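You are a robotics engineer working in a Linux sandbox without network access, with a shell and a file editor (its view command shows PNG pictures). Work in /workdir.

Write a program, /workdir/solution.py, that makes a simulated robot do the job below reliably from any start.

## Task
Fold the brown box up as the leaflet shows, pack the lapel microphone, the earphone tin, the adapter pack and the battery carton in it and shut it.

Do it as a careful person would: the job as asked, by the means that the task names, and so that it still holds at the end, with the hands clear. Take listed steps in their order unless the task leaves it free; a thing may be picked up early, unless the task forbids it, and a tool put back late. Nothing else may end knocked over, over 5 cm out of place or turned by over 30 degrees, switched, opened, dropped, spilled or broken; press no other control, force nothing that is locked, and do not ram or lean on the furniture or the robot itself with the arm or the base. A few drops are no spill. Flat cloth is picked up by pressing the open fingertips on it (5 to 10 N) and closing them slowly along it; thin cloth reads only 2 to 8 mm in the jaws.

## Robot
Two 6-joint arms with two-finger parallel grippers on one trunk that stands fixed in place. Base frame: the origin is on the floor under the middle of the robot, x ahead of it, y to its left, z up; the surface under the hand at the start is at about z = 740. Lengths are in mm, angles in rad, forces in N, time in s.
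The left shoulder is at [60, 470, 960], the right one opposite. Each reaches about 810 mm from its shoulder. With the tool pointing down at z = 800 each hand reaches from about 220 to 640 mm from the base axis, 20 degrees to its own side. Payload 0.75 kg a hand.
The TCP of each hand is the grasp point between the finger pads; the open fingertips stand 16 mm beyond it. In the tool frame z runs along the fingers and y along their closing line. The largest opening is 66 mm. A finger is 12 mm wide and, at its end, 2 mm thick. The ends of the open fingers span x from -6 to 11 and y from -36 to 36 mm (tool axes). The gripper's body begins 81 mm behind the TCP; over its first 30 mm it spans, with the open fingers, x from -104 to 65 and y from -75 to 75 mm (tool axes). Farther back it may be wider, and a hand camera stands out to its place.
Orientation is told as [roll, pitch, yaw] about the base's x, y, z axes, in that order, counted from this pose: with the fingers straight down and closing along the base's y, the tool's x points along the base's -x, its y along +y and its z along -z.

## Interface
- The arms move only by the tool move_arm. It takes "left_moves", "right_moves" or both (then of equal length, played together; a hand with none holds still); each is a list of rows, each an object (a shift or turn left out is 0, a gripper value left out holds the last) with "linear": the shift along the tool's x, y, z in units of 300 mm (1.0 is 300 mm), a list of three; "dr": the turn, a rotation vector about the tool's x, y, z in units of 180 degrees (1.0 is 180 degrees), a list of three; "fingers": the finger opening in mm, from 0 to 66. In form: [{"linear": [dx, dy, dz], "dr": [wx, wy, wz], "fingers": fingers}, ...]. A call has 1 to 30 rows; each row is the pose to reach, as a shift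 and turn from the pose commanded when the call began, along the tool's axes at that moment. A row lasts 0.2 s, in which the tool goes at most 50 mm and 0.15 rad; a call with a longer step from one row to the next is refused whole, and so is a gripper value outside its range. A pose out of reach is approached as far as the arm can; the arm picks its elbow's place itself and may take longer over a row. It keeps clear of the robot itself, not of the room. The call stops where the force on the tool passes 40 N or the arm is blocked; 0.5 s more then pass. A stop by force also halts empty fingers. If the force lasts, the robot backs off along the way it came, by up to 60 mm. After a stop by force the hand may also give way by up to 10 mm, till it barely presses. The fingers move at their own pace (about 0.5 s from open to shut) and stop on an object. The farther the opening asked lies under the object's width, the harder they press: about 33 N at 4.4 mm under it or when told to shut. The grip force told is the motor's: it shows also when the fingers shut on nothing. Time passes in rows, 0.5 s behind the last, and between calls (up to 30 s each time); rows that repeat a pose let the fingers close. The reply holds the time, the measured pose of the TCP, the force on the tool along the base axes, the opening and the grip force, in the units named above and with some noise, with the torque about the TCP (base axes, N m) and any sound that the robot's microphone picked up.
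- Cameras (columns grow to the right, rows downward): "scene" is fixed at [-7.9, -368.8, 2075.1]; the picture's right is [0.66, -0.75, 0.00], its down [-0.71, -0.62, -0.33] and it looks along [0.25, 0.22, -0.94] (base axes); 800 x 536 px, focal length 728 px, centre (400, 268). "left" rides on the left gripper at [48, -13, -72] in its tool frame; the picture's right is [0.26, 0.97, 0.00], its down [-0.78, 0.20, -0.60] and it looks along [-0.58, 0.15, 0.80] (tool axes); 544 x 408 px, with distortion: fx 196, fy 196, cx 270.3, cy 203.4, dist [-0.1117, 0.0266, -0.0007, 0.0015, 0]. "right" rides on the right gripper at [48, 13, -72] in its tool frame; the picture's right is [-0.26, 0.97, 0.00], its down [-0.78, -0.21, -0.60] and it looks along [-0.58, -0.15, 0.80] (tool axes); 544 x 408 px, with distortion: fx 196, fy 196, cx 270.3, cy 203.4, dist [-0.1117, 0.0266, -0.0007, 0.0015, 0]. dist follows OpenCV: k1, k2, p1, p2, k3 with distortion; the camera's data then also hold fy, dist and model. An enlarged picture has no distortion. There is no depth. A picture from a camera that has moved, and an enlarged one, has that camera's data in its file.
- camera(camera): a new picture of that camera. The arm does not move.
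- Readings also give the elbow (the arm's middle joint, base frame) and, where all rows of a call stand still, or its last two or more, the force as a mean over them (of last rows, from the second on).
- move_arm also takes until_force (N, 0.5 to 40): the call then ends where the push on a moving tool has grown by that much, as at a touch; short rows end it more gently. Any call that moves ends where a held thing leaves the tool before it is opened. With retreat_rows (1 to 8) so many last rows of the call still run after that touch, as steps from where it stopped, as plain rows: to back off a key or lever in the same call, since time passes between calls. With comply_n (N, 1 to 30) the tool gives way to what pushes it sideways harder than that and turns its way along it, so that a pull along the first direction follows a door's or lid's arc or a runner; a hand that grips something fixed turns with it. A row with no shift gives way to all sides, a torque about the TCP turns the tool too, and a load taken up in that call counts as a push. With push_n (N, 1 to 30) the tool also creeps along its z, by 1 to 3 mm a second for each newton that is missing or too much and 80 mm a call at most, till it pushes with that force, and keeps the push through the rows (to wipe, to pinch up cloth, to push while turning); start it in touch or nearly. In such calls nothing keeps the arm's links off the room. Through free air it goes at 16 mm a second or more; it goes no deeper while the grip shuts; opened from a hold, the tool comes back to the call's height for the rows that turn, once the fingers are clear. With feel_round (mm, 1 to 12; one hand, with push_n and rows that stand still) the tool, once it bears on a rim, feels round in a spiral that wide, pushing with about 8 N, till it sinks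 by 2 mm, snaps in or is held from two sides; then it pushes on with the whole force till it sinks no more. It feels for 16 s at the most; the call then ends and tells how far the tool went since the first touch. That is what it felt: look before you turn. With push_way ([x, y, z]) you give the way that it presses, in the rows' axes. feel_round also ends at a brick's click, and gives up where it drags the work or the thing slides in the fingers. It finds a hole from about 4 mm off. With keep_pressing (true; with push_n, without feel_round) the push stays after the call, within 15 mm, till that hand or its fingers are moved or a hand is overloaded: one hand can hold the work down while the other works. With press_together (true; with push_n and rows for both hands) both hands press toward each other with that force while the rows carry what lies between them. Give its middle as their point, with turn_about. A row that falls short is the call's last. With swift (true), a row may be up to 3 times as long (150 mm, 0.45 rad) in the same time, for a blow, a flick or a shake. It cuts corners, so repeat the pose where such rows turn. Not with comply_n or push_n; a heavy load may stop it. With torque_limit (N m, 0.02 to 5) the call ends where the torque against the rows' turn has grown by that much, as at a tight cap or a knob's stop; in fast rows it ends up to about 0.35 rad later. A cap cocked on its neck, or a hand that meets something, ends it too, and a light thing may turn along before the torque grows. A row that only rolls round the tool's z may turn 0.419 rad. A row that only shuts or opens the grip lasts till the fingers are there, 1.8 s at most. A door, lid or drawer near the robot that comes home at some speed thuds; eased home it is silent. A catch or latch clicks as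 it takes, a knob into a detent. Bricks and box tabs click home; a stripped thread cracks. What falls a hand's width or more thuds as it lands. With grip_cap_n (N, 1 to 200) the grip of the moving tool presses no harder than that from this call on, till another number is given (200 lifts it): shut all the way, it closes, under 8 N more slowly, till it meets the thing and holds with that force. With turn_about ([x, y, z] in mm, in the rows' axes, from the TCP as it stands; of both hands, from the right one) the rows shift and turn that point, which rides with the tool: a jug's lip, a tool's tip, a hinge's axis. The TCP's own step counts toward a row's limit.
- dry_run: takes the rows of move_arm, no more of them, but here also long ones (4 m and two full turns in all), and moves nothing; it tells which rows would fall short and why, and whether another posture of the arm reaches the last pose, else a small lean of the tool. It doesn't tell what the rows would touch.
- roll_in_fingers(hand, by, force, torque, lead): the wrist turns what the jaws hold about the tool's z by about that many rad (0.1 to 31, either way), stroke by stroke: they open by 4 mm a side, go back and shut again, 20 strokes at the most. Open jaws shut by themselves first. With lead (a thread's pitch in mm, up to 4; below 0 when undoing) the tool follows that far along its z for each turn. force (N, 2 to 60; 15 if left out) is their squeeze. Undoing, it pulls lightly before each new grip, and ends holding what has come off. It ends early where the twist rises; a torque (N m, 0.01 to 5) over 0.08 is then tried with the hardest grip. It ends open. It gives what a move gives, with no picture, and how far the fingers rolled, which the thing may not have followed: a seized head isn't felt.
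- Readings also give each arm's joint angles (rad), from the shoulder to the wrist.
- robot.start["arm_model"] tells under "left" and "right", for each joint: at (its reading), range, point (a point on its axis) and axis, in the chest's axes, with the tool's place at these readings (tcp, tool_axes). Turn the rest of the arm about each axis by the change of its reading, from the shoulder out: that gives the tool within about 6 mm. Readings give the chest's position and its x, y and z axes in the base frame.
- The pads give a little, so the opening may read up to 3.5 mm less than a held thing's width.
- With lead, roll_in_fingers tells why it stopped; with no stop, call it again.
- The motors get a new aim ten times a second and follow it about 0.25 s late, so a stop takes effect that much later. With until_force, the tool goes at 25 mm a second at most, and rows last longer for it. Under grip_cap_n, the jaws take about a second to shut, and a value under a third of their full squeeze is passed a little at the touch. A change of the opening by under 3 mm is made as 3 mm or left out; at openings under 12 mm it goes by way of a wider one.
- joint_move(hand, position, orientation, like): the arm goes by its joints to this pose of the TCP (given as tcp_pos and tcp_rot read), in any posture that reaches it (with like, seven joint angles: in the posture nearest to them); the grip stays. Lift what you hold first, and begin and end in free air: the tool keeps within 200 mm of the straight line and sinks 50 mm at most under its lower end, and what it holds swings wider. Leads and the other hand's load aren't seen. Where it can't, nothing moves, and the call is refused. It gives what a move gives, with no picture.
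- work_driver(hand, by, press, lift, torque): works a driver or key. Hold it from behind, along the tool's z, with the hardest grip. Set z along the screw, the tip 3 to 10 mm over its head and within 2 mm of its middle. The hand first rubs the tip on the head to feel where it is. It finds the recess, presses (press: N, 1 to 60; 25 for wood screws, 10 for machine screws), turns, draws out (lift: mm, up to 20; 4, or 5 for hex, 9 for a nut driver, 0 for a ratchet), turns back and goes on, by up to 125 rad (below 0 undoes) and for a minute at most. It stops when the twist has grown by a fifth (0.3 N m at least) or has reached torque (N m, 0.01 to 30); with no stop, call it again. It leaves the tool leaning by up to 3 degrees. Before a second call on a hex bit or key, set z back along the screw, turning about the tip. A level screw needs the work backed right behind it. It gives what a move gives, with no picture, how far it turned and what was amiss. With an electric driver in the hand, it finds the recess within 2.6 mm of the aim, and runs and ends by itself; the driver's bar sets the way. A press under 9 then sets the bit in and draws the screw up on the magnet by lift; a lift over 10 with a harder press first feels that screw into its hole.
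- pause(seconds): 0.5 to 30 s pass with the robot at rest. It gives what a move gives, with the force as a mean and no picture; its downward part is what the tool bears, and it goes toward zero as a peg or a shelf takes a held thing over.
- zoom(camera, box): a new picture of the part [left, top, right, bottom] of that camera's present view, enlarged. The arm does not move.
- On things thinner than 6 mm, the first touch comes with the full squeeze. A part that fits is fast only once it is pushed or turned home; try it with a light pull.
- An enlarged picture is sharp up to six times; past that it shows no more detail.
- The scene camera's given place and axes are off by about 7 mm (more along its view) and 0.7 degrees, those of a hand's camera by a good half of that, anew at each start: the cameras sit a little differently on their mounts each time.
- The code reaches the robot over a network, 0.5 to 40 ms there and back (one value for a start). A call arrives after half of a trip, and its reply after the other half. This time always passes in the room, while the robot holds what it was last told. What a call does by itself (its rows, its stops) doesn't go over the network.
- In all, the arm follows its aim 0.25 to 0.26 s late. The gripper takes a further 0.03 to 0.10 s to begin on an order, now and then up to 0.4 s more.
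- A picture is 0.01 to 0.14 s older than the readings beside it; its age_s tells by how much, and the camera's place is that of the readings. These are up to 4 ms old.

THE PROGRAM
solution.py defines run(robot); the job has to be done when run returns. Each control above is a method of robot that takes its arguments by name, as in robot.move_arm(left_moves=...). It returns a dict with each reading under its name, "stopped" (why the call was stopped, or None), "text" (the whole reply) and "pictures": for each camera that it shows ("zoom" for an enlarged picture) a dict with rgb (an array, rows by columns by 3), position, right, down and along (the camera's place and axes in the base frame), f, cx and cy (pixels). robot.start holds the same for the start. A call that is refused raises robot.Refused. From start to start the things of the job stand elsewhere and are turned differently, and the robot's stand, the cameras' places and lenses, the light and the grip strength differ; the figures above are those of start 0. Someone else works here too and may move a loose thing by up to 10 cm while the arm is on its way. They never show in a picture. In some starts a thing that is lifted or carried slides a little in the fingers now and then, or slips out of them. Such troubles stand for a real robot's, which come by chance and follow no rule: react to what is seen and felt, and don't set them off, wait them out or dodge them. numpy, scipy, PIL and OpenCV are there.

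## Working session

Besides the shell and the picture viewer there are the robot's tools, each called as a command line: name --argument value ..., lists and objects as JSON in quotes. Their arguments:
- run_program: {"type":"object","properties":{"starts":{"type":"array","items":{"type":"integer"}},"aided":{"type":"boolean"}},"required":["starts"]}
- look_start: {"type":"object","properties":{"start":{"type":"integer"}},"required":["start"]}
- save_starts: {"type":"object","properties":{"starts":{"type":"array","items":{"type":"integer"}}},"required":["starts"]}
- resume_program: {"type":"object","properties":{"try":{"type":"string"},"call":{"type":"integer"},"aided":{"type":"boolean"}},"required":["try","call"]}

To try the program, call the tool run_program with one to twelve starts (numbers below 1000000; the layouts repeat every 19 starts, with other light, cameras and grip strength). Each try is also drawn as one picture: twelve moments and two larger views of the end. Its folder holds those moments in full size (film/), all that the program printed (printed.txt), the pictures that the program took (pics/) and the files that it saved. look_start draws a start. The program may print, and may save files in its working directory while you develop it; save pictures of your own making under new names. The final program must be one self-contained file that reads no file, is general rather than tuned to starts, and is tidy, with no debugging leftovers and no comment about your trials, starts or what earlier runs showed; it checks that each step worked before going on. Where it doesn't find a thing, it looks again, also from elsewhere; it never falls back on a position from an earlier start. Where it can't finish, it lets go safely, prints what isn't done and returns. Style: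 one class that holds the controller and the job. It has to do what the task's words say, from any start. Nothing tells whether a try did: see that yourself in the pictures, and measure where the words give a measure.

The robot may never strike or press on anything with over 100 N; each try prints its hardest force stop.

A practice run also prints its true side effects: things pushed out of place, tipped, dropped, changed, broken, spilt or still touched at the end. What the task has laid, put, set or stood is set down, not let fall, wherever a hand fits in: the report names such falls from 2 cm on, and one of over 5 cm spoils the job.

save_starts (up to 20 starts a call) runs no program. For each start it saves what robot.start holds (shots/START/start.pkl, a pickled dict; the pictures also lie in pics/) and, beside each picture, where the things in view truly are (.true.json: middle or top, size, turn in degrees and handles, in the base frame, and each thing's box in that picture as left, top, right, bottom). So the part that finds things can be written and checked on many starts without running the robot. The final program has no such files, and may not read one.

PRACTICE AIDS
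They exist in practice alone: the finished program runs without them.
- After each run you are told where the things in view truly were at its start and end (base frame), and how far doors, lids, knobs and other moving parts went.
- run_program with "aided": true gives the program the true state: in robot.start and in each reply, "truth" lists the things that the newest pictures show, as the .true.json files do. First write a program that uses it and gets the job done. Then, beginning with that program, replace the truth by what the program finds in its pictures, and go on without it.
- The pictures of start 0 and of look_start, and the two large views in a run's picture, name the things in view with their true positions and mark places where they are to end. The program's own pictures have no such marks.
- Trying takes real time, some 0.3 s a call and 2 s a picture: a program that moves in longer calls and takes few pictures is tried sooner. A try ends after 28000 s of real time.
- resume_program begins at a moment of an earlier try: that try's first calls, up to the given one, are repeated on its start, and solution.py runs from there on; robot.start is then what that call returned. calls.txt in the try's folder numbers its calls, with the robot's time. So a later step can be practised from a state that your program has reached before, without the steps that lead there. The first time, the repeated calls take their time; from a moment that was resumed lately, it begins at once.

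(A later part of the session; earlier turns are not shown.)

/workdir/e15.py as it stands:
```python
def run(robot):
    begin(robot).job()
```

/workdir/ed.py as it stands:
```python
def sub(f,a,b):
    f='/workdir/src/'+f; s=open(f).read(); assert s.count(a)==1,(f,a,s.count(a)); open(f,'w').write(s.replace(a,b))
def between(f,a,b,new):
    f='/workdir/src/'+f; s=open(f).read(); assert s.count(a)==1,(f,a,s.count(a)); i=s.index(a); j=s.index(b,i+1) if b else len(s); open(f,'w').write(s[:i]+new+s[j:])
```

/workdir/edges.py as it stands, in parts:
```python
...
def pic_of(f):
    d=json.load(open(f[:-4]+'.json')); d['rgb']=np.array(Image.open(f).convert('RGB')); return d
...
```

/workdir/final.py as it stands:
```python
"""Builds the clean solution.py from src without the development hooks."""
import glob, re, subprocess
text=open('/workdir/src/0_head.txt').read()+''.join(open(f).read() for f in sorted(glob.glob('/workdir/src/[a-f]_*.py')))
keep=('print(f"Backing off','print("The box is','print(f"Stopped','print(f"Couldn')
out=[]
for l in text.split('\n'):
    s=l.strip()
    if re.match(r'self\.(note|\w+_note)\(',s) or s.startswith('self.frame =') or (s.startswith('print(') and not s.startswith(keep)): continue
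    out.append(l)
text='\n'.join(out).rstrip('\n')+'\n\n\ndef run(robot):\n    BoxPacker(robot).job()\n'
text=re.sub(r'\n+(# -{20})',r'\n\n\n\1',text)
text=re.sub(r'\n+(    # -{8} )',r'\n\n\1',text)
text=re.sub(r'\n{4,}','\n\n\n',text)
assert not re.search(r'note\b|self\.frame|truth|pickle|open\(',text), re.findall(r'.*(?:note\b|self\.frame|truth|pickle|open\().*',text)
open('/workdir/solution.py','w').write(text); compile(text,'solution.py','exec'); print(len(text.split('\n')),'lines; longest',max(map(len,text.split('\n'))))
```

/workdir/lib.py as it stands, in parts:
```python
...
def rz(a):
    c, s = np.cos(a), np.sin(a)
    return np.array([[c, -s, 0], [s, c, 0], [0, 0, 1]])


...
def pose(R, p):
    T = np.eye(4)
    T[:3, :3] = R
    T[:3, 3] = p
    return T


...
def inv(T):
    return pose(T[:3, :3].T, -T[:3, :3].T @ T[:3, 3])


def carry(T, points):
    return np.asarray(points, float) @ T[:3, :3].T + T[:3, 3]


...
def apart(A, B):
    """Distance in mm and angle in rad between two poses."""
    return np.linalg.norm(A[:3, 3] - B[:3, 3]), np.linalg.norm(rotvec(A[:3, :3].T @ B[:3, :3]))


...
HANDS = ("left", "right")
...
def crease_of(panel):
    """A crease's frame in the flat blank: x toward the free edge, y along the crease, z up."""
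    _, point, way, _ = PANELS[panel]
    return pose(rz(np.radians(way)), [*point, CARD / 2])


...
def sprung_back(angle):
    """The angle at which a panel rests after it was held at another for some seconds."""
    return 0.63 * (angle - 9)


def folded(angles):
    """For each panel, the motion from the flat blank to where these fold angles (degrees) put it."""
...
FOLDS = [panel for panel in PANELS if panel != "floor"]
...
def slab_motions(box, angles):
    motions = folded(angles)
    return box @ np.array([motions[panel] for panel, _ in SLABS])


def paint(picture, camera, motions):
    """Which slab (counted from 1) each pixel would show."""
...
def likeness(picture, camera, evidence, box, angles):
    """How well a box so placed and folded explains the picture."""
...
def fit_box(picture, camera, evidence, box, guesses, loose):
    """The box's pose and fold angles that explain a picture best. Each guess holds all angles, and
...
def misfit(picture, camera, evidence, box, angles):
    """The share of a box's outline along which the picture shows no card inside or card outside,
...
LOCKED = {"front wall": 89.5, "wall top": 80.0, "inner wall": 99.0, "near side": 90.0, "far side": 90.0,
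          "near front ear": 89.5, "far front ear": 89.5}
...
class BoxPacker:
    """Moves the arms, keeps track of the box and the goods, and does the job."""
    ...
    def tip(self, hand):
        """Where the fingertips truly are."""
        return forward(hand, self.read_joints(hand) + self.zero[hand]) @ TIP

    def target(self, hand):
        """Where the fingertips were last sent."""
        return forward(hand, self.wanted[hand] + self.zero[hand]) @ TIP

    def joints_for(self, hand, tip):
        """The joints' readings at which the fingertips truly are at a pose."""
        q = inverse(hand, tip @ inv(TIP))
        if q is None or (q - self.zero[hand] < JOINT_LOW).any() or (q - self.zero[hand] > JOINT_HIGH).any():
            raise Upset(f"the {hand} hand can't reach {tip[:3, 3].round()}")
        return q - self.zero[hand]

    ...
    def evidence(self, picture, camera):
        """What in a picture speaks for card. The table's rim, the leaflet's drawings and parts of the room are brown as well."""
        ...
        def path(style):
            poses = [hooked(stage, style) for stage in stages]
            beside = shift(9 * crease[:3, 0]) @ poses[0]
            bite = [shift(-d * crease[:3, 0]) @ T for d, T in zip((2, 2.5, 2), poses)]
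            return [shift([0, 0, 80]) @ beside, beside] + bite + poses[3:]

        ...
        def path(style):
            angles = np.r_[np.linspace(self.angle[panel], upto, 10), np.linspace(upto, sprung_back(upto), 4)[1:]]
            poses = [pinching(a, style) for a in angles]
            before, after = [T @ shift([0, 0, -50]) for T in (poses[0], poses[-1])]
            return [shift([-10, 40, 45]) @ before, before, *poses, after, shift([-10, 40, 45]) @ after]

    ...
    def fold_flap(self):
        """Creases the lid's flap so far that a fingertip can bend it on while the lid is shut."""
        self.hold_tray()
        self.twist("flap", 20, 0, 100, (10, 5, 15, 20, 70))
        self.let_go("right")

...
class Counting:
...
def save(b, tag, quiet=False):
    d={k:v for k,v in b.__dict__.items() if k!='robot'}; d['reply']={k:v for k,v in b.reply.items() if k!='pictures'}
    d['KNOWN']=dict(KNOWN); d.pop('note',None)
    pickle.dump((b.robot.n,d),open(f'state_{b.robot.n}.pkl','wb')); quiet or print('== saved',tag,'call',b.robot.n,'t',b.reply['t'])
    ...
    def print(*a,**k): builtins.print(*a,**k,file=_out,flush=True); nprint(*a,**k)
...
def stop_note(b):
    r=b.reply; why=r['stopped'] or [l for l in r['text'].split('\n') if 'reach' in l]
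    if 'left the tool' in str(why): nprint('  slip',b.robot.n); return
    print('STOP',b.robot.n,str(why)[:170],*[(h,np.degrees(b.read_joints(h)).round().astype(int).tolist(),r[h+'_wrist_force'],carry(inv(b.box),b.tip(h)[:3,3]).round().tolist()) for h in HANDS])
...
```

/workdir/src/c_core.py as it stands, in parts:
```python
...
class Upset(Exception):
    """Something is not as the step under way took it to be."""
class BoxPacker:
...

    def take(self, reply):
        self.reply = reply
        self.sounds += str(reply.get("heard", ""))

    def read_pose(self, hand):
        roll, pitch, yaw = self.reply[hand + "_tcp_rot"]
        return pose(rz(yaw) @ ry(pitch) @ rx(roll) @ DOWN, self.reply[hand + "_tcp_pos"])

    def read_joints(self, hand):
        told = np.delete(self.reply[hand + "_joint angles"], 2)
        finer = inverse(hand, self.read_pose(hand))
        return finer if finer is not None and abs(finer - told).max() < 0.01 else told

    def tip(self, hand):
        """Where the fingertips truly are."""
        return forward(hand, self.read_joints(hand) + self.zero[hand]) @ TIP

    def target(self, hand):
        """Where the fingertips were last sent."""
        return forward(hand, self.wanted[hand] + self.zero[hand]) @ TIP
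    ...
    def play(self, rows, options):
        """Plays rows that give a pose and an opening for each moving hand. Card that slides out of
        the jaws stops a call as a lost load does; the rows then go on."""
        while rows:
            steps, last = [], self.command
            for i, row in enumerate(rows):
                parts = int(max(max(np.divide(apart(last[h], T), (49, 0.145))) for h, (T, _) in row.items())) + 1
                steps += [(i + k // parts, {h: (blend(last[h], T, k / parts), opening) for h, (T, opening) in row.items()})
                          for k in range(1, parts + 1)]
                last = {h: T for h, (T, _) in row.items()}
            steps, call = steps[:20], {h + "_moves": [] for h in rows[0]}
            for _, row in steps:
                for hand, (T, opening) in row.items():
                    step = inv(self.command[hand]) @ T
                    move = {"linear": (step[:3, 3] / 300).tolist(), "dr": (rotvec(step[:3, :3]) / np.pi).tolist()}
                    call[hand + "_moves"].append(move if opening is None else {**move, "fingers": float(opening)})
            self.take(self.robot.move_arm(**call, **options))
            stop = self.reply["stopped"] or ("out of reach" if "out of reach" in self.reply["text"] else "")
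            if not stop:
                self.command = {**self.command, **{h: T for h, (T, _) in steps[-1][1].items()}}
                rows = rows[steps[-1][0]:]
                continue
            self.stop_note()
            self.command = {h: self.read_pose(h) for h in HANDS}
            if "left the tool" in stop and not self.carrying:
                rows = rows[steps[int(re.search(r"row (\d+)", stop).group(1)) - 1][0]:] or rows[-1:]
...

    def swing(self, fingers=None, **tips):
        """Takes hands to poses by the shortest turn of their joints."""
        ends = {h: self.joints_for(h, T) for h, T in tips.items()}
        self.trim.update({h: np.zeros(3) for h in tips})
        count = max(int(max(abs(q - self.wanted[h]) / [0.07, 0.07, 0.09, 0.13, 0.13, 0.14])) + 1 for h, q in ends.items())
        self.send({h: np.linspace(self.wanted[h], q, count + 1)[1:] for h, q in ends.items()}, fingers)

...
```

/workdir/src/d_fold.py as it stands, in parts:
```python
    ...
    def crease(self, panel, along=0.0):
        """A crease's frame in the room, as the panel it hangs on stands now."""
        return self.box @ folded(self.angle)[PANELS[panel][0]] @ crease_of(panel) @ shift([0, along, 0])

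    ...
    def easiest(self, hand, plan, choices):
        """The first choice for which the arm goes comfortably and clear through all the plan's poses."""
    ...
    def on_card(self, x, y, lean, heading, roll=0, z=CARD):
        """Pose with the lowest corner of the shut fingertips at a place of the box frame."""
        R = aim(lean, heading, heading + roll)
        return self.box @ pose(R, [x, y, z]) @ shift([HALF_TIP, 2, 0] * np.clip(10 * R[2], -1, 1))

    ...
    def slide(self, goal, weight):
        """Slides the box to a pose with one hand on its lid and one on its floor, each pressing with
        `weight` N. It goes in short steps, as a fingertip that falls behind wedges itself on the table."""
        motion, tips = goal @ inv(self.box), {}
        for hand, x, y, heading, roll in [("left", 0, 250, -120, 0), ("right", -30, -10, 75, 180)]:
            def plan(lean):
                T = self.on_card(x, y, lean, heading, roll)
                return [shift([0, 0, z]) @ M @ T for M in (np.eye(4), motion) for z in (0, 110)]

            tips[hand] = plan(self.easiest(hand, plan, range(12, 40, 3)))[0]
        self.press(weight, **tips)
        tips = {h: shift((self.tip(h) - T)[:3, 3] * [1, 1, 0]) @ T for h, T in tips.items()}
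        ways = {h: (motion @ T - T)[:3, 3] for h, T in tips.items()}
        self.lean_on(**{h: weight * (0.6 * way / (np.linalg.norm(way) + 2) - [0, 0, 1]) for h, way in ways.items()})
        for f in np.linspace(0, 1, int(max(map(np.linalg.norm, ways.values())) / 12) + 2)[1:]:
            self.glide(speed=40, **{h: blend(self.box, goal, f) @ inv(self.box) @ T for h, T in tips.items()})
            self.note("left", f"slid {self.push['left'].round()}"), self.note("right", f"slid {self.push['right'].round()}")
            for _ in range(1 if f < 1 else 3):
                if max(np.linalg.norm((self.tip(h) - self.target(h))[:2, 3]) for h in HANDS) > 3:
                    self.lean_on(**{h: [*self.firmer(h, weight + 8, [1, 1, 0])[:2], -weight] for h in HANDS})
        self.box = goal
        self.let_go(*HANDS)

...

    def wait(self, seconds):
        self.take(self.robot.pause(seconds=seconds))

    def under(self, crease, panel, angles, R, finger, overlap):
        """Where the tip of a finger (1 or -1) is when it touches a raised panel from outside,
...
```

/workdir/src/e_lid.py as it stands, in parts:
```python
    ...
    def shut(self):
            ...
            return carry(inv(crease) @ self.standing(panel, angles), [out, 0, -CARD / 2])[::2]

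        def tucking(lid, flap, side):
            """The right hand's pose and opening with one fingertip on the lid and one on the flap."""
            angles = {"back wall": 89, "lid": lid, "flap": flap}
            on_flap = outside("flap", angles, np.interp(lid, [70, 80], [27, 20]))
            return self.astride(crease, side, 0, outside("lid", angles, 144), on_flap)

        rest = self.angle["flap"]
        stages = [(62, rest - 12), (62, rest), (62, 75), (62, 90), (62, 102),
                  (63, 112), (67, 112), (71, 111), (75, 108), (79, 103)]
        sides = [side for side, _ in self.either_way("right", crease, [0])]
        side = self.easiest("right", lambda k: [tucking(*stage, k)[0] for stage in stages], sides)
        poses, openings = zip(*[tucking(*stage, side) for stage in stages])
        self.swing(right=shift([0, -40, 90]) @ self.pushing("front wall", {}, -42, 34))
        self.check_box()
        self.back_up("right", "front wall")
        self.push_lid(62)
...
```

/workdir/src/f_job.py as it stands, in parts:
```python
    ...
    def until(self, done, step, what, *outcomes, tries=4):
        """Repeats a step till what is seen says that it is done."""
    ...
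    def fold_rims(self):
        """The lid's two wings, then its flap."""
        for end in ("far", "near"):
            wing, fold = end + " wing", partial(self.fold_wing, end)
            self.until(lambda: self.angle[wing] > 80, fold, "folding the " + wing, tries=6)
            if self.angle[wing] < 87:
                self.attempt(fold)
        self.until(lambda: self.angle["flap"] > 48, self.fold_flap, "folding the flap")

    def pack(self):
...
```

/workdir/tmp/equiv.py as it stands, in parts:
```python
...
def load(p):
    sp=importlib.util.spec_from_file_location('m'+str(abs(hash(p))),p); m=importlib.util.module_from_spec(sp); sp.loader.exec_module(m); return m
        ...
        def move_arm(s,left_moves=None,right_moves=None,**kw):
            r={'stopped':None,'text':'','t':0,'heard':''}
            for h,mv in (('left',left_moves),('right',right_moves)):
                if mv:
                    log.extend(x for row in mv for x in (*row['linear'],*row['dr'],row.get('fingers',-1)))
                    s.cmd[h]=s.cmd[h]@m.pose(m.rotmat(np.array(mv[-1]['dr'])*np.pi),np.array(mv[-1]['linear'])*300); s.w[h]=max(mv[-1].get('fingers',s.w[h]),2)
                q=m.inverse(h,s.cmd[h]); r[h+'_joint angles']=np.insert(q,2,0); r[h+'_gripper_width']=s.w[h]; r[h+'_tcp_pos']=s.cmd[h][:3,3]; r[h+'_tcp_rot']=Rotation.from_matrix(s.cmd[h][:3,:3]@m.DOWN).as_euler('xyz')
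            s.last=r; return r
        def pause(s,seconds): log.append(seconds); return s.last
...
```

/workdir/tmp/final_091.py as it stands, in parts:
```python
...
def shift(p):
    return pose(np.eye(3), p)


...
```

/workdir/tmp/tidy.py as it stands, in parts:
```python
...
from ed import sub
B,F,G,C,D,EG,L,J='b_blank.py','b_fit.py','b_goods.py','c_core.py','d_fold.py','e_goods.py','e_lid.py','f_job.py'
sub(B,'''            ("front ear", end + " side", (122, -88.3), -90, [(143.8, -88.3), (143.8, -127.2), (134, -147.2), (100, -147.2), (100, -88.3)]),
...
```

```bash
cd /workdir && cat > solution.py <<'E'
def run(robot):
    s = robot.start
    print('START', list(s), s['stopped'], '\n', '\n'.join(l for l in s['text'].split('\n') if not l.startswith(('left','chest'))))
    r = robot.move_arm(right_moves=[{"linear":[0,0,0],"dr":[0,0,0]}]*2, left_moves=[{"linear":[0,0,0],"dr":[0,0,0]}]*2)
    print('MOVE', r['stopped'], '\n', '\n'.join(l for l in r['text'].split('\n') if not l.startswith(('left','chest'))))
E
```

```text
(no output)
```

resume_program --try "092_start1006" --call 372

```text
start 1006: the program ran to its end; ended at 693 s after 1 calls; force stops 1, the hardest at 40 N; side effects: kit box is still touched; kit box inner is still touched; picture: runs/095_start1006/film.png
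truly, at the start (base frame, mm): brown box middle [449.0, 56.0, 741.0], turned -4.0 degrees; lapel microphone middle [535.0, -300.0, 754.0], turned -100.0 degrees; brown box inside top [449.0, 58.0, 743.0], turned -4.0 degrees; earphone tin middle [456.0, -282.0, 754.0], turned -103.0 degrees; adapter pack middle [383.0, -265.0, 754.0], turned -106.0 degrees; battery carton middle [318.0, -250.0, 753.0], turned -99.0 degrees; brown box left side middle [328.0, 64.0, 741.0], turned to 0.0 degrees (shut 90.0, open 0.0); goods tray middle [430.0, -276.0, 745.0], turned -103.0 degrees; brown box left front ear middle [321.0, -53.0, 741.0], turned to -0.0 degrees (shut 90.0, open 0.0); brown box left back ear middle [336.0, 179.0, 741.0], turned to 0.0 degrees (shut 90.0, open 0.0); brown box front wall middle [442.0, -60.0, 741.0], turned to -0.0 degrees (shut 90.0, open 0.0); brown box back wall middle [457.0, 172.0, 741.0], turned to -0.0 degrees (shut 90.0, open 0.0); brown box wall top middle [440.0, -88.0, 741.0], turned to -0.0 degrees (shut 90.0, open 0.0); brown box inner wall middle [438.0, -115.0, 741.0], turned to 0.0 degrees (shut 90.0, open 0.0); brown box right side middle [570.0, 49.0, 741.0], turned to 0.0 degrees (shut 90.0, open 0.0); brown box right front ear middle [563.0, -69.0, 741.0], turned to -0.0 degrees (shut 90.0, open 0.0)
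truly, at the end (base frame, mm): brown box middle [444.0, 93.0, 741.0], turned 3.0 degrees; lapel microphone middle [535.0, -300.0, 754.0], turned -100.0 degrees; brown box inside top [444.0, 95.0, 743.0], turned 3.0 degrees; earphone tin middle [456.0, -282.0, 754.0], turned -103.0 degrees; adapter pack middle [383.0, -265.0, 754.0], turned -106.0 degrees; brown box inner wall middle [453.0, -73.0, 757.0], turned to 33.3 degrees (shut 90.0, open 0.0); brown box wall top middle [452.0, -51.0, 742.0], turned to 5.5 degrees (shut 90.0, open 0.0); brown box front wall middle [450.0, -23.0, 741.0], turned to -0.0 degrees (shut 90.0, open 0.0); brown box back wall middle [438.0, 209.0, 741.0], turned to 0.0 degrees (shut 90.0, open 0.0); brown box left back ear middle [370.0, 179.0, 766.0], turned to 87.4 degrees (shut 90.0, open 0.0); brown box right back ear middle [510.0, 186.0, 768.0], turned to 87.7 degrees (shut 90.0, open 0.0); brown box left front ear middle [381.0, 0.0, 766.0], turned to 86.4 degrees (shut 90.0, open 0.0); brown box left side middle [348.0, 88.0, 766.0], turned to 89.8 degrees (shut 90.0, open 0.0); brown box right front ear middle [518.0, 6.0, 768.0], turned to 85.3 degrees (shut 90.0, open 0.0); brown box right side middle [542.0, 98.0, 766.0], turned to 86.1 degrees (shut 90.0, open 0.0); brown box lid middle [432.0, 320.0, 741.0], turned to -0.0 degrees (shut 90.0, open 0.0)
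truly, parts that move: brown box left side turns from 90 (shut) to 0 (open) degrees: 0 at the start, 0 to 89.8 on the way, 89.8 at the end; brown box left front ear turns from 90 (shut) to 0 (open) degrees: -0 at the start, -0 to 89.9 on the way, 86.4 at the end; brown box left back ear turns from 90 (shut) to 0 (open) degrees: 0 at the start, 0 to 87.5 on the way, 87.4 at the end; brown box front wall turns from 90 (shut) to 0 (open) degrees: -0 at the start, -0.3 to -0 on the way, -0 at the end; brown box back wall turns from 90 (shut) to 0 (open) degrees: -0 at the start, -0 to 0.1 on the way, 0 at the end; brown box wall top turns from 90 (shut) to 0 (open) degrees: -0 at the start, -0 to 7.7 on the way, 5.5 at the end; brown box inner wall turns from 90 (shut) to 0 (open) degrees: 0 at the start, 0 to 38.1 on the way, 33.3 at the end; brown box right side turns from 90 (shut) to 0 (open) degrees: 0 at the start, 0 to 86.1 on the way, 86.1 at the end
START ['stopped', 'text', 't', 'left_tcp_pos', 'left_tcp_rot', 'left_wrist_force', 'left_mean force', 'left_moment', 'left_gripper_width', 'left_grip_force', 'left_joint angles', 'left_elbow', 'right_tcp_pos', 'right_tcp_rot', 'right_wrist_force', 'right_mean force', 'right_moment', 'right_gripper_width', 'right_grip_force', 'right_joint angles', 'right_elbow', 'chest position', 'chest axes', 'stops so far', 'stopped (right hand)', 'pictures', 'arm_model'] stopped (right hand): the force on the tool passed its limit at 40 N (the readings are from after the stop); the commanded pose is now the measured one 
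 t: 691.8
right_tcp_pos: [449.7, -56.9, 776.2]
right_tcp_rot: [-0.606, -0.481, 0.375]
right_wrist_force: [-1.9, -2.5, 1.0]
right_mean force: [-9.06, -11.49, 25.66]
right_moment: [0.1, 0.15, 0.07]
right_gripper_width: 49.3
right_grip_force: 23.4
right_joint angles: [1.056, 1.077, 0.0, 0.934, -0.782, 1.314, 1.114]
right_elbow: [204.1, -215.1, 1050.1]
stops so far: 1, the hardest at 40 N
stopped (right hand): the force on the tool passed its limit at 40 N (the readings are from after the stop); the commanded pose is now the measured one
MOVE stopped in row 2 (right hand): the held thing left the tool; the commanded pose is now the measured one 
 t: 692.9
right_tcp_pos: [451.8, -59.4, 777.8]
right_tcp_rot: [-0.611, -0.488, 0.368]
right_wrist_force: [-3.1, -4.7, 2.1]
right_mean force: [-0.48, -0.65, 2.64]
right_moment: [0.3, 0.1, 0.12]
right_gripper_width: 41.0
right_grip_force: 4.5
right_joint angles: [1.052, 1.077, 0.0, 0.934, -0.789, 1.319, 1.122]
right_elbow: [205.0, -216.1, 1050.1]
right joints allow a turn about the tool's z of: [1.92, -4.189]
stops so far: 1, the hardest at 40 N
stopped in row 2 (right hand): the held thing left the tool; the commanded pose is now the measured one
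```

```bash
cd /workdir && cat edges.py | head -20; cat > tmp/flap1.py <<'E'
import sys; sys.path.insert(0,'/workdir')
from lib import *
from edges import pic_of
n,d=pickle.load(open('runs/092_start1006/state_380.pkl','rb')); b=BoxPacker.__new__(BoxPacker); b.__dict__.update(d)
b.read_joints=lambda h:b.joints_for(h,b.parked[h])
A={**dict.fromkeys(FOLDS,0.0),**LOCKED,'near back ear':87,'far back ear':87,'back wall':36,'near wing':90,'far wing':90}
box=pose(rz(np.radians(-1)),[431,-53,740]); ims=[]
for n in (615,637,659,681,703):
    pic=pic_of(f'runs/091_start1006/pics/{n}_zoom.png'); ev=b.evidence(pic,b.scene_camera)
    g=[{**A,'flap':sprung_back(100) if n>615 else 0},dict(A)]
    loose=[f for f in FOLDS if f not in LOCKED and any(abs(x[f])>1.5 for x in g)]
    box,A=fit_box(pic,b.scene_camera,ev,box,g,loose)
    print(n,box[:2,3],{k:round(float(v),1) for k,v in A.items() if k not in LOCKED},misfit(pic,b.scene_camera,ev,box,A))
    print('   ',[(a,round(likeness(pic,b.scene_camera,ev,box,{**A,'flap':a})-likeness(pic,b.scene_camera,ev,box,A))) for a in range(0,100,6)])
    im=pic['rgb'].copy(); sh=paint(pic,b.scene_camera,slab_motions(box,A)); im[cv2.morphologyEx(sh,cv2.MORPH_GRADIENT,np.ones((2,2),np.uint8))>0]=(0,255,255); ims.append(im)
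print(b.scene_camera[:3,3])
Image.fromarray(np.hstack([cv2.resize(ims[i][250:,150:500],None,fx=2,fy=2) for i in (1,4)])).save('tmp/a.png')
E
python3 tmp/flap1.py
```

```text
from lib import *
import glob,json,re,os
def pic_of(f):
    d=json.load(open(f[:-4]+'.json')); d['rgb']=np.array(Image.open(f).convert('RGB')); return d
def data():
    if os.path.exists('tmp/edges.pkl'): return pickle.load(open('tmp/edges.pkl','rb'))
    D=[]; done=set()
    for r in sorted(glob.glob('runs/0[6-9]*_start*'))[::-1]:
        n=int(re.search(r'start(\d+)',r).group(1)); w=sorted(glob.glob(r+'/w_*flat.pkl'))
        if n in done or not w: continue
        fs=sorted(glob.glob(r+'/pics/*_scene.png'))[2:3]
        d=pickle.load(open(w[0],'rb'))
        if not fs or 'lines' not in d: continue
        done.add(n); D.append((n,'run',pic_of(fs[-1]),d['camera'],d['box']))
    for s in sorted(glob.glob('shots/*/start.pkl')):
        n=int(s.split('/')[1]); p=pickle.load(open(s,'rb'))['pictures']['scene']; c=camera_pose(p)
        D.append((n,'shot',p,c,search_blank(p,c)[0]))
    pickle.dump(D,open('tmp/edges.pkl','wb')); return D
def report(fn):
    D=data(); R=[(n,k,fn(p,c,b)) for n,k,p,c,b in D]
615 [428.93 -53.61] {'back wall': 36.8, 'lid': 0.0, 'flap': 0.0, 'near back ear': 86.3, 'near wing': 88.0, 'far back ear': 86.4, 'far wing': 91.4} 0.0
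    [(0, 0), (6, -1218), (12, -2214), (18, -3270), (24, -4427), (30, -5574), (36, -6740), (42, -8007), (48, -8621), (54, -8650), (60, -8628), (66, -8635), (72, -8656), (78, -8669), (84, -8649), (90, -8658), (96, -8664)]
637 [429.63 -52.61] {'back wall': 36.8, 'lid': 0.0, 'flap': 44.0, 'near back ear': 86.3, 'near wing': 88.4, 'far back ear': 87.2, 'far wing': 91.2} 0.0
    [(0, -7857), (6, -7076), (12, -6126), (18, -5061), (24, -4018), (30, -2866), (36, -1688), (42, -363), (48, -123), (54, -115), (60, -152), (66, -209), (72, -214), (78, -230), (84, -206), (90, -171), (96, -178)]
659 [430.03 -51.71] {'back wall': 36.8, 'lid': 0.0, 'flap': 41.7, 'near back ear': 86.7, 'near wing': 89.0, 'far back ear': 87.6, 'far wing': 92.0} 0.0002849002849002849
    [(0, -8066), (6, -7166), (12, -6111), (18, -5009), (24, -3766), (30, -2513), (36, -1229), (42, -24), (48, -689), (54, -758), (60, -778), (66, -779), (72, -788), (78, -795), (84, -825), (90, -820), (96, -840)]
681 [430.73 -52.11] {'back wall': 36.4, 'lid': 0.0, 'flap': 42.8, 'near back ear': 86.9, 'near wing': 88.2, 'far back ear': 87.4, 'far wing': 92.8} 0.0
    [(0, -8263), (6, -7324), (12, -6311), (18, -5223), (24, -4009), (30, -2766), (36, -1480), (42, -71), (48, -626), (54, -650), (60, -682), (66, -643), (72, -619), (78, -650), (84, -672), (90, -658), (96, -693)]
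703 [431.35 -52.1 ] {'back wall': 36.3, 'lid': 0.0, 'flap': 43.7, 'near back ear': 87.3, 'near wing': 87.4, 'far back ear': 87.8, 'far wing': 92.8} 0.0
    [(0, -8388), (6, -7529), (12, -6481), (18, -5401), (24, -4244), (30, -2991), (36, -1685), (42, -330), (48, -438), (54, -410), (60, -443), (66, -475), (72, -454), (78, -554), (84, -532), (90, -498), (96, -504)]
[ 179.74  345.03 1780.74]
```

View /workdir/tmp/a.png

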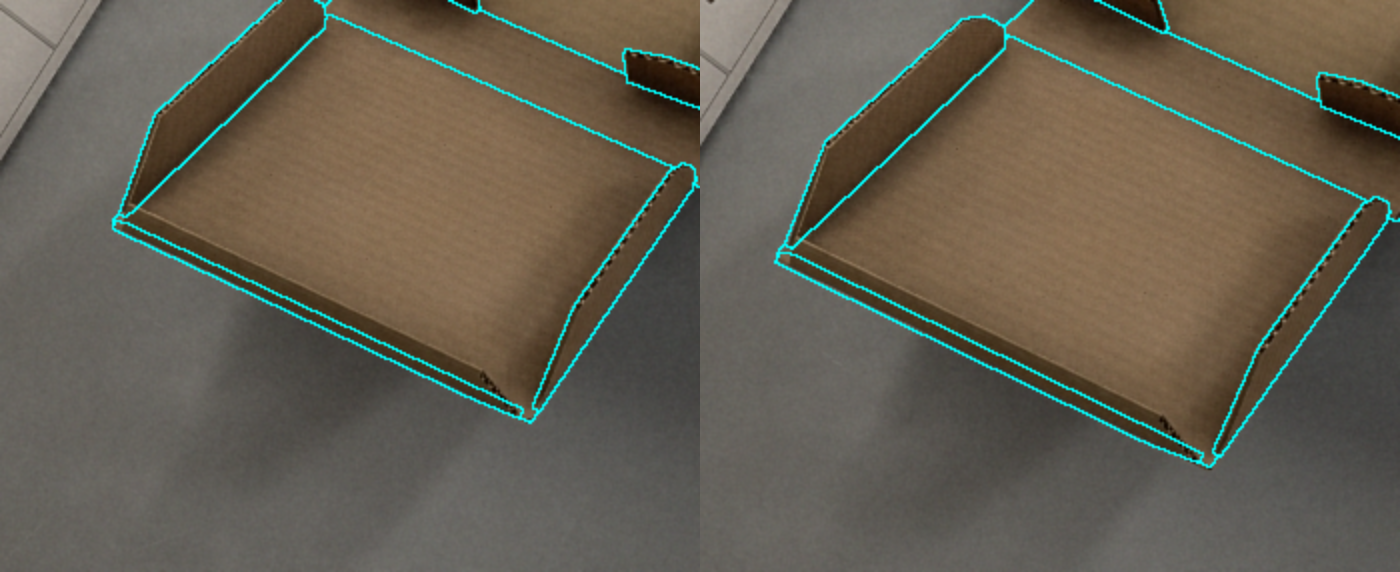

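```bash
cd /workdir && cat > tmp/flap2.py <<'E'
import sys; sys.path.insert(0,'/workdir')
from lib import *
import glob,os
rows=[]
for r in sorted(glob.glob('runs/0[7-9]*_start*')):
    fs=sorted(glob.glob(r+'/w_*fold_flap.pkl')+glob.glob(r+'/w_*fetch*.pkl'))
    if not glob.glob(r+'/w_*fold_flap.pkl'): continue
    D=[pickle.load(open(f,'rb')) for f in fs]; D=[d for d in D if 'true' in d and 'dist' not in d['pic']]
    if not D: continue
    d=D[0]; c=d['camera'][:3,3]; A=d['true'][1]
    F=d['box']@folded({**d['angle'],'flap':0})['flap']@crease_of('flap'); v=carry(inv(F),c)
    rows.append((np.degrees(np.arctan2(v[2],v[0])),r[5:],c.round().astype(int).tolist(),A.get('flap'),[round(x['angle']['flap']) for x in D]))
for x in sorted(rows): print(round(x[0]),*x[1:])
import pickle
C=np.array([pickle.load(open(s,'rb'))['pictures']['scene']['position'] for s in glob.glob('shots/*/start.pkl')])
e=np.degrees(np.arctan2(C[:,2]-870,C[:,1]-215))-37; print(len(C),np.percentile(e,[0,1,3,5,10,25,50,75,100]).round())
E
python3 tmp/flap2.py
```

```text
19 090_start277 [-88, 608, 1413] 57.5 [56, 56, 56, 56, 56]
31 089_start124 [-420, 586, 1738] 57.1 [56, 56, 56, 56, 56]
60 081_start159 [210, 110, 1771] 57.1 [56, 56, 56, 56, 56]
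60 081_start164 [302, 92, 1765] 56.8 [57, 57, 57, 57, 57]
61 081_start166 [176, 89, 1783] 56.4 [56, 56, 56, 56, 56]
63 081_start165 [-154, 34, 2075] 55.5 [57, 57, 57, 57, 57]
63 081_start172 [-155, 6, 2110] 57.1 [57, 57, 57, 57, 56, 57]
63 079_start163 [188, 3, 1782] 56.4 [56, 57, 57, 57, 57]
65 079_start161 [20, -77, 2136] 56.5 [58, 58, 58, 58, 58]
65 081_start168 [36, 25, 1707] 56.4 [55, 56, 56, 56, 56]
68 076_start158 [248, -64, 1792] 56.1 [55]
69 078_start158 [248, -64, 1792] 57.0 [57, 57, 56, 56, 56]
71 079_start160 [251, -80, 1777] 56.2 [56, 56, 56, 56, 56]
77 081_start169 [-48, -272, 2065] 56.7 [57, 57, 57, 57, 57, 57]
82 079_start162 [196, -287, 1745] 57.0 [57, 57, 57, 57, 57]
93 089_start299 [-94, -357, 1548] 57.3 [57, 57, 57, 57, 57]
95 089_start324 [-26, -709, 1909] 56.9 [57, 57, 57, 57, 57]
95 090_start337 [-100, -398, 1540] 57.1 [56, 56, 56, 56, 56]
96 090_start300 [-71, -444, 1579] 55.9 [57, 56, 56, 56, 56]
97 089_start108 [-422, -962, 2046] 55.1 [55, 55, 55, 55, 55]
100 090_start237 [333, -516, 1646] 56.7 [57, 57, 57, 58, 58, 58]
101 090_start104 [-142, -1097, 2016] 56.4 [55, 55, 55, 55, 55]
103 090_start9 [-1, -1138, 2047] 56.5 [56, 56, 56, 56, 56, 56]
104 090_start170 [-123, -522, 1459] 56.6 [57, 58, 58, 58, 58]
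104 089_start232 [181, -596, 1573] 56.1 [57, 57, 57, 57, 57]
105 090_start245 [-377, -1021, 1867] 56.1 [54, 54, 54, 54, 54, 54]
105 081_start170 [-123, -522, 1460] 57.4 [56, 56, 56, 56, 56, 56]
112 089_start167 [-147, -534, 1376] 56.6 [55, 55, 55, 55, 55]
113 089_start213 [118, -1351, 1843] 56.6 [55, 54, 55, 55, 55]
117 089_start171 [117, -1099, 1518] 56.0 [53, 54, 54, 54, 54, 54]
167 [ 18.  50.  53.  56.  59.  63.  68.  75. 111.]
```

```bash
cd /workdir && cat > tmp/parkerr.py <<'E'
import sys; sys.path.insert(0,'/workdir')
from lib import *
import glob,os
allE=[]
for r in sorted(glob.glob('runs/0[6-9]*_start*')):
    E=[]
    for f in sorted(glob.glob(r+'/state_*.pkl'),key=lambda f:int(re.search(r'state_(\d+)',f).group(1))):
        try: n,d=pickle.load(open(f,'rb'))
        except Exception: continue
        b=BoxPacker.__new__(BoxPacker); b.__dict__.update(d)
        E.append((n,*[x for h in HANDS for x in (apart(b.tip(h),b.target(h))[0],np.degrees(apart(b.tip(h),b.target(h))[1]))]))
    if not E: continue
    E=np.array(E); allE.append(E)
    if E[:,[1,3]].max()>6: print(r,[(int(e[0]),round(e[1]),round(e[3])) for e in E if max(e[1],e[3])>6][:12])
E=np.vstack(allE); print(len(allE),len(E),np.percentile(E[:,1:],[50,90,99,100],axis=0))
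E
python3 tmp/parkerr.py
```

```text
runs/060_start108 [(437, 3, 9)]
runs/061_start108 [(419, 1, 7)]
runs/062_start108 [(419, 1, 7)]
runs/063_start110 [(801, 3, 6)]
runs/064_start114 [(35, 6, 2), (311, 6, 2), (412, 4, 8), (440, 2, 8), (474, 3, 9), (511, 3, 7), (524, 4, 6), (543, 3, 6), (570, 3, 8), (772, 4, 7), (800, 4, 7), (837, 6, 7)]
runs/064_start116 [(304, 6, 3)]
runs/064_start120 [(716, 4, 6)]
runs/064_start121 [(34, 6, 3)]
runs/064_start122 [(173, 7, 7), (275, 6, 4), (379, 3, 7), (392, 3, 7), (465, 4, 7), (489, 3, 6), (516, 3, 7), (551, 4, 7), (653, 7, 5), (672, 6, 7), (694, 7, 8), (715, 7, 6)]
runs/064_start123 [(185, 6, 2), (219, 7, 4), (271, 3, 7), (351, 7, 5), (484, 0, 6)]
runs/066_start124 [(207, 4, 7), (226, 3, 7), (252, 2, 8), (278, 2, 8), (303, 3, 7), (329, 2, 8), (356, 3, 7)]
runs/066_start125 [(321, 9, 4)]
runs/066_start126 [(419, 4, 6)]
runs/066_start128 [(36, 7, 3), (135, 6, 4), (446, 3, 7), (562, 7, 7), (616, 6, 8), (651, 7, 5), (713, 7, 5), (742, 5, 6), (760, 5, 9), (782, 4, 8)]
runs/066_start129 [(34, 6, 5), (519, 3, 6), (638, 3, 7)]
runs/066_start131 [(34, 6, 4), (80, 6, 3), (175, 6, 2), (401, 2, 6)]
runs/066_start132 [(34, 6, 3), (107, 6, 8), (170, 4, 6), (213, 5, 6), (316, 6, 4), (366, 7, 5), (420, 6, 6), (496, 3, 6), (560, 4, 6), (587, 7, 2), (614, 3, 7), (816, 6, 5)]
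runs/066_start133 [(36, 7, 4), (133, 6, 3), (189, 7, 6), (469, 3, 7), (488, 2, 6), (609, 7, 6), (636, 5, 8), (696, 3, 6), (827, 6, 5), (849, 6, 7), (869, 6, 4), (890, 6, 4)]
runs/066_start134 [(104, 7, 4), (171, 6, 3), (376, 4, 6), (392, 5, 8), (437, 4, 7), (464, 5, 9), (487, 4, 9), (549, 6, 8), (613, 6, 8), (641, 3, 6)]
runs/066_start136 [(126, 7, 6), (194, 7, 3), (297, 9, 3), (396, 2, 6), (412, 3, 6), (456, 3, 7), (740, 4, 6)]
runs/069_start135 [(103, 7, 2), (167, 8, 4), (287, 6, 7), (315, 6, 5), (477, 6, 4), (504, 3, 7), (692, 5, 6)]
runs/069_start137 [(77, 4, 8), (138, 7, 3), (172, 4, 6), (248, 5, 6), (274, 6, 3), (294, 2, 7), (314, 4, 7), (342, 2, 10), (379, 2, 7), (478, 6, 6), (650, 4, 7)]
runs/069_start138 [(106, 7, 4), (520, 2, 6)]
runs/069_start139 [(103, 7, 3)]
runs/069_start142 [(34, 6, 4), (233, 3, 7), (311, 4, 7), (339, 2, 7), (654, 6, 5), (716, 7, 1), (734, 7, 4), (757, 7, 5), (777, 7, 2), (795, 7, 3), (821, 7, 4)]
runs/069_start144 [(35, 6, 2), (649, 7, 4)]
runs/071_start147 [(35, 7, 3), (86, 6, 4), (207, 6, 5), (477, 4, 6), (615, 5, 6)]
runs/071_start148 [(34, 6, 4), (115, 6, 3), (393, 2, 7)]
runs/071_start149 [(87, 4, 7), (330, 3, 6), (383, 3, 7), (458, 3, 9), (506, 3, 6)]
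runs/071_start151 [(81, 6, 5), (648, 5, 7), (705, 4, 6)]
runs/071_start152 [(35, 6, 3), (94, 6, 2), (154, 7, 3), (188, 7, 2), (291, 7, 2), (319, 4, 6), (382, 3, 6)]
runs/071_start154 [(82, 6, 3), (530, 4, 6), (581, 4, 7), (672, 4, 6)]
runs/071_start157 [(382, 3, 6), (413, 2, 6)]
runs/071_start158 [(34, 7, 3), (115, 6, 6), (149, 9, 5), (183, 7, 6), (285, 9, 3), (313, 7, 3), (350, 7, 4), (417, 5, 7), (484, 5, 6)]
runs/075_start158 [(567, 11, 6), (597, 10, 4), (626, 10, 3), (657, 7, 3)]
runs/076_start158 [(656, 3, 7)]
runs/079_start159 [(34, 6, 4), (89, 7, 4), (211, 7, 6), (231, 6, 4), (525, 6, 2), (591, 6, 4)]
runs/079_start160 [(427, 7, 4), (491, 7, 5), (513, 6, 4), (580, 7, 4), (603, 8, 4), (626, 8, 4), (646, 8, 4), (672, 8, 5)]
runs/079_start161 [(384, 4, 6), (528, 5, 6), (574, 5, 6)]
runs/079_start162 [(147, 6, 3), (181, 6, 3)]
runs/079_start163 [(35, 6, 4), (179, 7, 2), (489, 6, 4), (622, 5, 6), (646, 5, 7)]
runs/079_start164 [(34, 6, 3)]
runs/081_start159 [(88, 7, 5), (198, 7, 2), (334, 6, 2)]
runs/081_start164 [(34, 6, 2)]
runs/081_start165 [(279, 6, 1), (576, 5, 6)]
runs/081_start166 [(35, 6, 4), (108, 6, 4), (168, 7, 2), (202, 8, 4), (250, 6, 2), (326, 7, 2), (390, 7, 3), (428, 3, 8), (444, 5, 6), (596, 4, 7)]
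runs/081_start167 [(40, 7, 4), (65, 6, 4), (92, 7, 4), (119, 7, 4), (201, 7, 4), (227, 8, 4), (358, 6, 3), (372, 7, 3), (386, 7, 2), (416, 8, 2), (427, 8, 3)]
runs/081_start168 [(35, 7, 3)]
runs/081_start170 [(138, 7, 4), (227, 5, 6), (253, 7, 6), (279, 6, 2), (331, 9, 6), (395, 6, 1), (509, 6, 2), (607, 4, 6)]
runs/081_start171 [(95, 7, 4), (122, 6, 6), (182, 4, 6), (229, 6, 3), (256, 7, 2), (274, 6, 2), (310, 7, 3), (348, 7, 3), (360, 7, 3), (372, 6, 6), (384, 6, 3), (396, 7, 3)]
runs/081_start172 [(223, 6, 3), (334, 4, 7), (358, 8, 4), (604, 6, 3)]
runs/089_start108 [(40, 5, 13), (62, 4, 14), (93, 4, 15), (124, 5, 13), (162, 5, 14), (200, 6, 14), (229, 4, 9), (259, 4, 14), (289, 2, 14), (319, 6, 14), (349, 5, 14), (389, 4, 8)]
runs/089_start124 [(34, 8, 3), (393, 6, 5), (430, 6, 3), (681, 7, 4), (701, 7, 5), (742, 7, 3)]
runs/089_start167 [(37, 6, 11), (63, 5, 10), (92, 7, 12), (121, 7, 13), (154, 6, 11), (190, 5, 12), (212, 5, 10), (267, 5, 11), (292, 3, 11), (320, 6, 11), (350, 5, 9), (389, 5, 8)]
runs/089_start171 [(38, 5, 11), (70, 4, 11), (99, 4, 9), (127, 6, 8), (156, 6, 11), (177, 5, 7), (213, 5, 10), (249, 5, 8), (280, 4, 9), (306, 5, 9), (333, 4, 12), (360, 3, 12)]
runs/089_start213 [(37, 6, 5), (61, 5, 10), (88, 7, 13), (117, 3, 13), (144, 4, 10), (164, 5, 19), (182, 2, 19), (218, 5, 18), (254, 5, 20), (282, 2, 16), (310, 4, 20), (339, 2, 20)]
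runs/089_start232 [(403, 3, 10), (421, 5, 11), (448, 3, 10), (468, 5, 8), (516, 4, 9), (539, 3, 8), (563, 5, 9), (588, 4, 9), (623, 5, 8), (644, 5, 9), (676, 5, 11), (747, 5, 8)]
runs/089_start245 [(49, 5, 15), (82, 5, 15), (107, 5, 14), (132, 5, 14), (157, 5, 14), (182, 5, 15), (207, 5, 15), (232, 5, 15), (257, 5, 14), (282, 5, 14), (307, 5, 15), (332, 5, 15)]
runs/089_start277 [(33, 7, 4), (53, 7, 3), (141, 7, 5), (195, 8, 3), (219, 7, 6), (280, 8, 3), (293, 8, 4), (306, 9, 5), (319, 9, 6)]
runs/089_start324 [(90, 7, 8), (119, 5, 7), (191, 6, 7), (302, 7, 7), (404, 2, 11), (422, 4, 9), (449, 2, 11), (469, 5, 11), (493, 6, 10), (517, 4, 13), (540, 4, 11), (564, 6, 12)]
runs/090_start104 [(38, 5, 9), (69, 4, 15), (100, 4, 16), (131, 5, 13), (162, 6, 13), (186, 4, 15), (224, 5, 15), (262, 5, 14), (292, 3, 10), (322, 2, 16), (352, 3, 15), (382, 7, 17)]
runs/090_start170 [(36, 5, 12), (58, 4, 10), (87, 6, 12), (118, 4, 11), (147, 3, 10), (172, 6, 13), (208, 6, 10), (243, 6, 9), (271, 4, 7), (299, 5, 10), (327, 2, 12), (354, 5, 10)]
runs/090_start237 [(182, 6, 6), (283, 8, 3), (507, 1, 10), (552, 3, 6)]
runs/090_start245 [(49, 5, 14), (84, 4, 15), (112, 5, 14), (152, 4, 14), (184, 4, 14), (216, 5, 14), (253, 4, 14), (290, 4, 14), (319, 2, 10), (349, 3, 15), (376, 2, 15), (406, 4, 15)]
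runs/090_start277 [(33, 7, 3), (53, 7, 3), (143, 7, 4), (177, 7, 3), (201, 7, 3), (227, 9, 3), (252, 7, 4), (306, 8, 5), (324, 7, 4), (360, 7, 4), (398, 6, 7), (659, 6, 2)]
runs/090_start300 [(63, 4, 8), (90, 4, 6), (120, 6, 7), (192, 5, 8), (275, 4, 8), (301, 6, 7), (331, 4, 6), (410, 4, 9), (428, 4, 11), (455, 3, 8), (475, 4, 10), (499, 6, 10)]
runs/090_start337 [(36, 6, 6), (86, 6, 4), (115, 9, 5), (144, 7, 7), (180, 6, 6), (216, 6, 7), (258, 4, 16), (285, 4, 12), (313, 4, 14), (340, 4, 17), (366, 5, 15), (396, 4, 15)]
runs/090_start9 [(37, 6, 11), (63, 4, 11), (92, 5, 10), (120, 6, 11), (149, 5, 11), (172, 4, 10), (208, 5, 10), (244, 6, 11), (272, 5, 6), (300, 5, 10), (326, 4, 10), (354, 6, 9)]
runs/092_start1006 [(34, 6, 4), (82, 8, 4), (206, 8, 5), (250, 6, 2), (380, 1, 15), (414, 2, 15), (442, 2, 14), (476, 2, 12), (505, 2, 15), (534, 1, 16), (570, 2, 14), (591, 2, 17)]
91 2343 [[ 4.13  0.74  4.02  1.5 ]
 [ 5.94  1.14 11.03  1.98]
 [ 7.66  1.45 19.81  2.54]
 [10.62  3.05 22.7   5.05]]
```

```bash
cd /workdir && for f in runs/0[789]*/out.txt; do grep -A2 '^STEP slide' $f | grep easiest; done | awk '{print $2,$3,($4<0?"NEG":"ok")}' | sort | uniq -c
cat > tmp/fix1.py <<'E'
import sys; sys.path.insert(0,'/workdir')
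from ed import sub, between
C,D,L,J='c_core.py','d_fold.py','e_lid.py','f_job.py'
sub(C,'''    def take(self, reply):
        self.reply = reply
        self.sounds += str(reply.get("heard", ""))
''','''    def take(self, reply):
        """Keeps the reply to a move or a pause; after any stop the robot commands the measured poses.
        Card that slides out of the jaws stops a call as a lost load does, but does no harm: gives the
        row in which that happened, else 0. Any other stop upsets the step."""
        self.reply = reply
        self.sounds += str(reply.get("heard", ""))
        stop = reply["stopped"] or ("out of reach" if "out of reach" in reply["text"] else "")
        if not stop:
            return 0
        self.stop_note()
        self.command = {h: self.read_pose(h) for h in HANDS}
        if "left the tool" in stop and not self.carrying:
            row = re.search(r"row (\\d+)", stop)
            return int(row.group(1)) if row else 1
        for hand in set(HANDS) - {self.holder}:
            self.wanted[hand] = self.read_joints(hand)
            self.push[hand], self.trim[hand], self.way[hand] = np.zeros(3), np.zeros(3), np.zeros(6)
        raise Upset(stop)
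''')
sub(C,'''        """Plays rows that give a pose and an opening for each moving hand. Card that slides out of
        the jaws stops a call as a lost load does; the rows then go on."""
''','''        """Plays rows that give a pose and an opening for each moving hand, going on after a harmless stop."""
''')
between(C,'''            self.take(self.robot.move_arm(**call, **options))
''','''
    def swing(''','''            if stopped_in := self.take(self.robot.move_arm(**call, **options)):
                rows = rows[steps[stopped_in - 1][0]:] or rows[-1:]
            else:
                self.command = {**self.command, **{h: T for h, (T, _) in steps[-1][1].items()}}
                rows = rows[steps[-1][0]:]

    def wait(self, seconds):
        self.take(self.robot.pause(seconds=seconds))
''')
sub(D,'''    def wait(self, seconds):
        self.take(self.robot.pause(seconds=seconds))

''','')
sub(D,'''        for hand, x, y, heading, roll in [("left", 0, 250, -120, 0), ("right", -30, -10, 75, 180)]:
            def plan(lean):
                T = self.on_card(x, y, lean, heading, roll)
                return [shift([0, 0, z]) @ M @ T for M in (np.eye(4), motion) for z in (0, 110)]

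            tips[hand] = plan(self.easiest(hand, plan, range(12, 40, 3)))[0]
''','''        for hand, spots, heading, roll in [("left", [(0, 250)], -120, 0), ("right", [(-30, -10), (-10, -52)], 75, 180)]:
            def plan(style):
                T = self.on_card(*style, heading, roll)
                return [shift([0, 0, z]) @ M @ T for M in (np.eye(4), motion) for z in (0, 110)]

            tips[hand] = plan(self.easiest(hand, plan, [(*spot, lean) for spot in spots for lean in range(12, 40, 3)]))[0]
''')
sub(L,'''        rest = self.angle["flap"]
''','''        rest = np.clip(self.angle["flap"], 54, 72)      # as creased, if the camera can't make it out
''')
sub(J,'''        self.until(lambda: self.angle["flap"] > 48, self.fold_flap, "folding the flap")
''','''        self.until(self.flap_stands, self.fold_flap, "folding the flap")

    def flap_stands(self):
        """Whether the flap is far enough over, or edge-on to the camera: beyond that it is lost in the lid's outline."""
        out, _, up = carry(inv(self.crease("flap")), self.scene_camera[:3, 3])
        return self.angle["flap"] > np.clip(np.degrees(np.arctan2(up, out)) - 8, 10, 48)
''')
E
python3 tmp/fix1.py && python3 final.py && timeout 550 python3 tmp/equiv.py tmp/final_091.py solution.py && ./mk.sh e15.py && cat >> tmp/flap1.py <<'E'
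b.box=box; b.angle=A; print(b.flap_stands(), np.degrees(np.arctan2(*carry(inv(b.crease("flap")), b.scene_camera[:3, 3])[[2,0]]))); b.angle['flap']=0; print(b.flap_stands())
E
python3 tmp/flap1.py | tail -2; sed -n '/def play/,/def swing/p' src/c_core.py
```

```text
    138 left 12 ok
     14 right 12 ok
      2 right 21 ok
     85 right 24 ok
     13 right 27 ok
      3 right 30 ok
      4 right 33 ok
      4 right 36 ok
     13 right 39 NEG
1961 lines; longest 129
shots/245/start.pkl 49708 49708 0.0
shots/200/start.pkl 34966 34966 0.0
True 46.03543070161499
False
    def play(self, rows, options):
        """Plays rows that give a pose and an opening for each moving hand, going on after a harmless stop."""
        while rows:
            steps, last = [], self.command
            for i, row in enumerate(rows):
                parts = int(max(max(np.divide(apart(last[h], T), (49, 0.145))) for h, (T, _) in row.items())) + 1
                steps += [(i + k // parts, {h: (blend(last[h], T, k / parts), opening) for h, (T, opening) in row.items()})
                          for k in range(1, parts + 1)]
                last = {h: T for h, (T, _) in row.items()}
            steps, call = steps[:20], {h + "_moves": [] for h in rows[0]}
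            for _, row in steps:
                for hand, (T, opening) in row.items():
                    step = inv(self.command[hand]) @ T
                    move = {"linear": (step[:3, 3] / 300).tolist(), "dr": (rotvec(step[:3, :3]) / np.pi).tolist()}
                    call[hand + "_moves"].append(move if opening is None else {**move, "fingers": float(opening)})
            if stopped_in := self.take(self.robot.move_arm(**call, **options)):
                rows = rows[steps[stopped_in - 1][0]:] or rows[-1:]
            else:
                self.command = {**self.command, **{h: T for h, (T, _) in steps[-1][1].items()}}
                rows = rows[steps[-1][0]:]

    def wait(self, seconds):
        self.take(self.robot.pause(seconds=seconds))

    def swing(self, fingers=None, **tips):
```

```bash
cd /workdir && for f in runs/0[789]*/out.txt; do grep -B1 -A2 '^STEP slide' $f | grep -B3 'right 39 -' | cut -c1-70 | tr '\n' '|' | sed "s#^#$f #" | cut -c1-420; done; echo; python3 -c "
from ed import sub
sub('d_fold.py','(-10, -52)','(0, -48)')"; ./mk.sh e15.py
```

```text
runs/081_start171/out.txt SEE 430 turn_ear_in_far_front [546. 242.] 20.1 {'near side': 95.0, 'ne|STEP slide 430|  easiest left 12 28.6|  easiest right 39 -37.4|--|SEE 439 slide [545. 238.] 20.1 {'near side': 95.4, 'near front ear': 8|STEP slide 439|  easiest left 12 26.6|  easiest right 39 -37.3|--|SEE 448 slide [530. 234.] 20.1 {'near side': 95.8, 'near front ear': 8|STEP slide 448|  easiest left 12 23.9|  easiest r
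runs/092_start1006/out.txt SEE 570 fold_front_raise_front_wall [439. 150.] -1.4 {'front wall': 11|STEP slide 570|  easiest left 12 29.5|  easiest right 39 -2.6|--|SEE 677 fold_front_raise_front_wall [438. 179.] -5.1 {'front wall': 20|STEP slide 677|  easiest left 12 28.7|  easiest right 39 -17.2|--|SEE 691 slide [438. 179.] -5.1 {'front wall': 20.3, 'wall top': 25.0, |STEP slide 691|  easiest left 12 28.1|  easiest r
```

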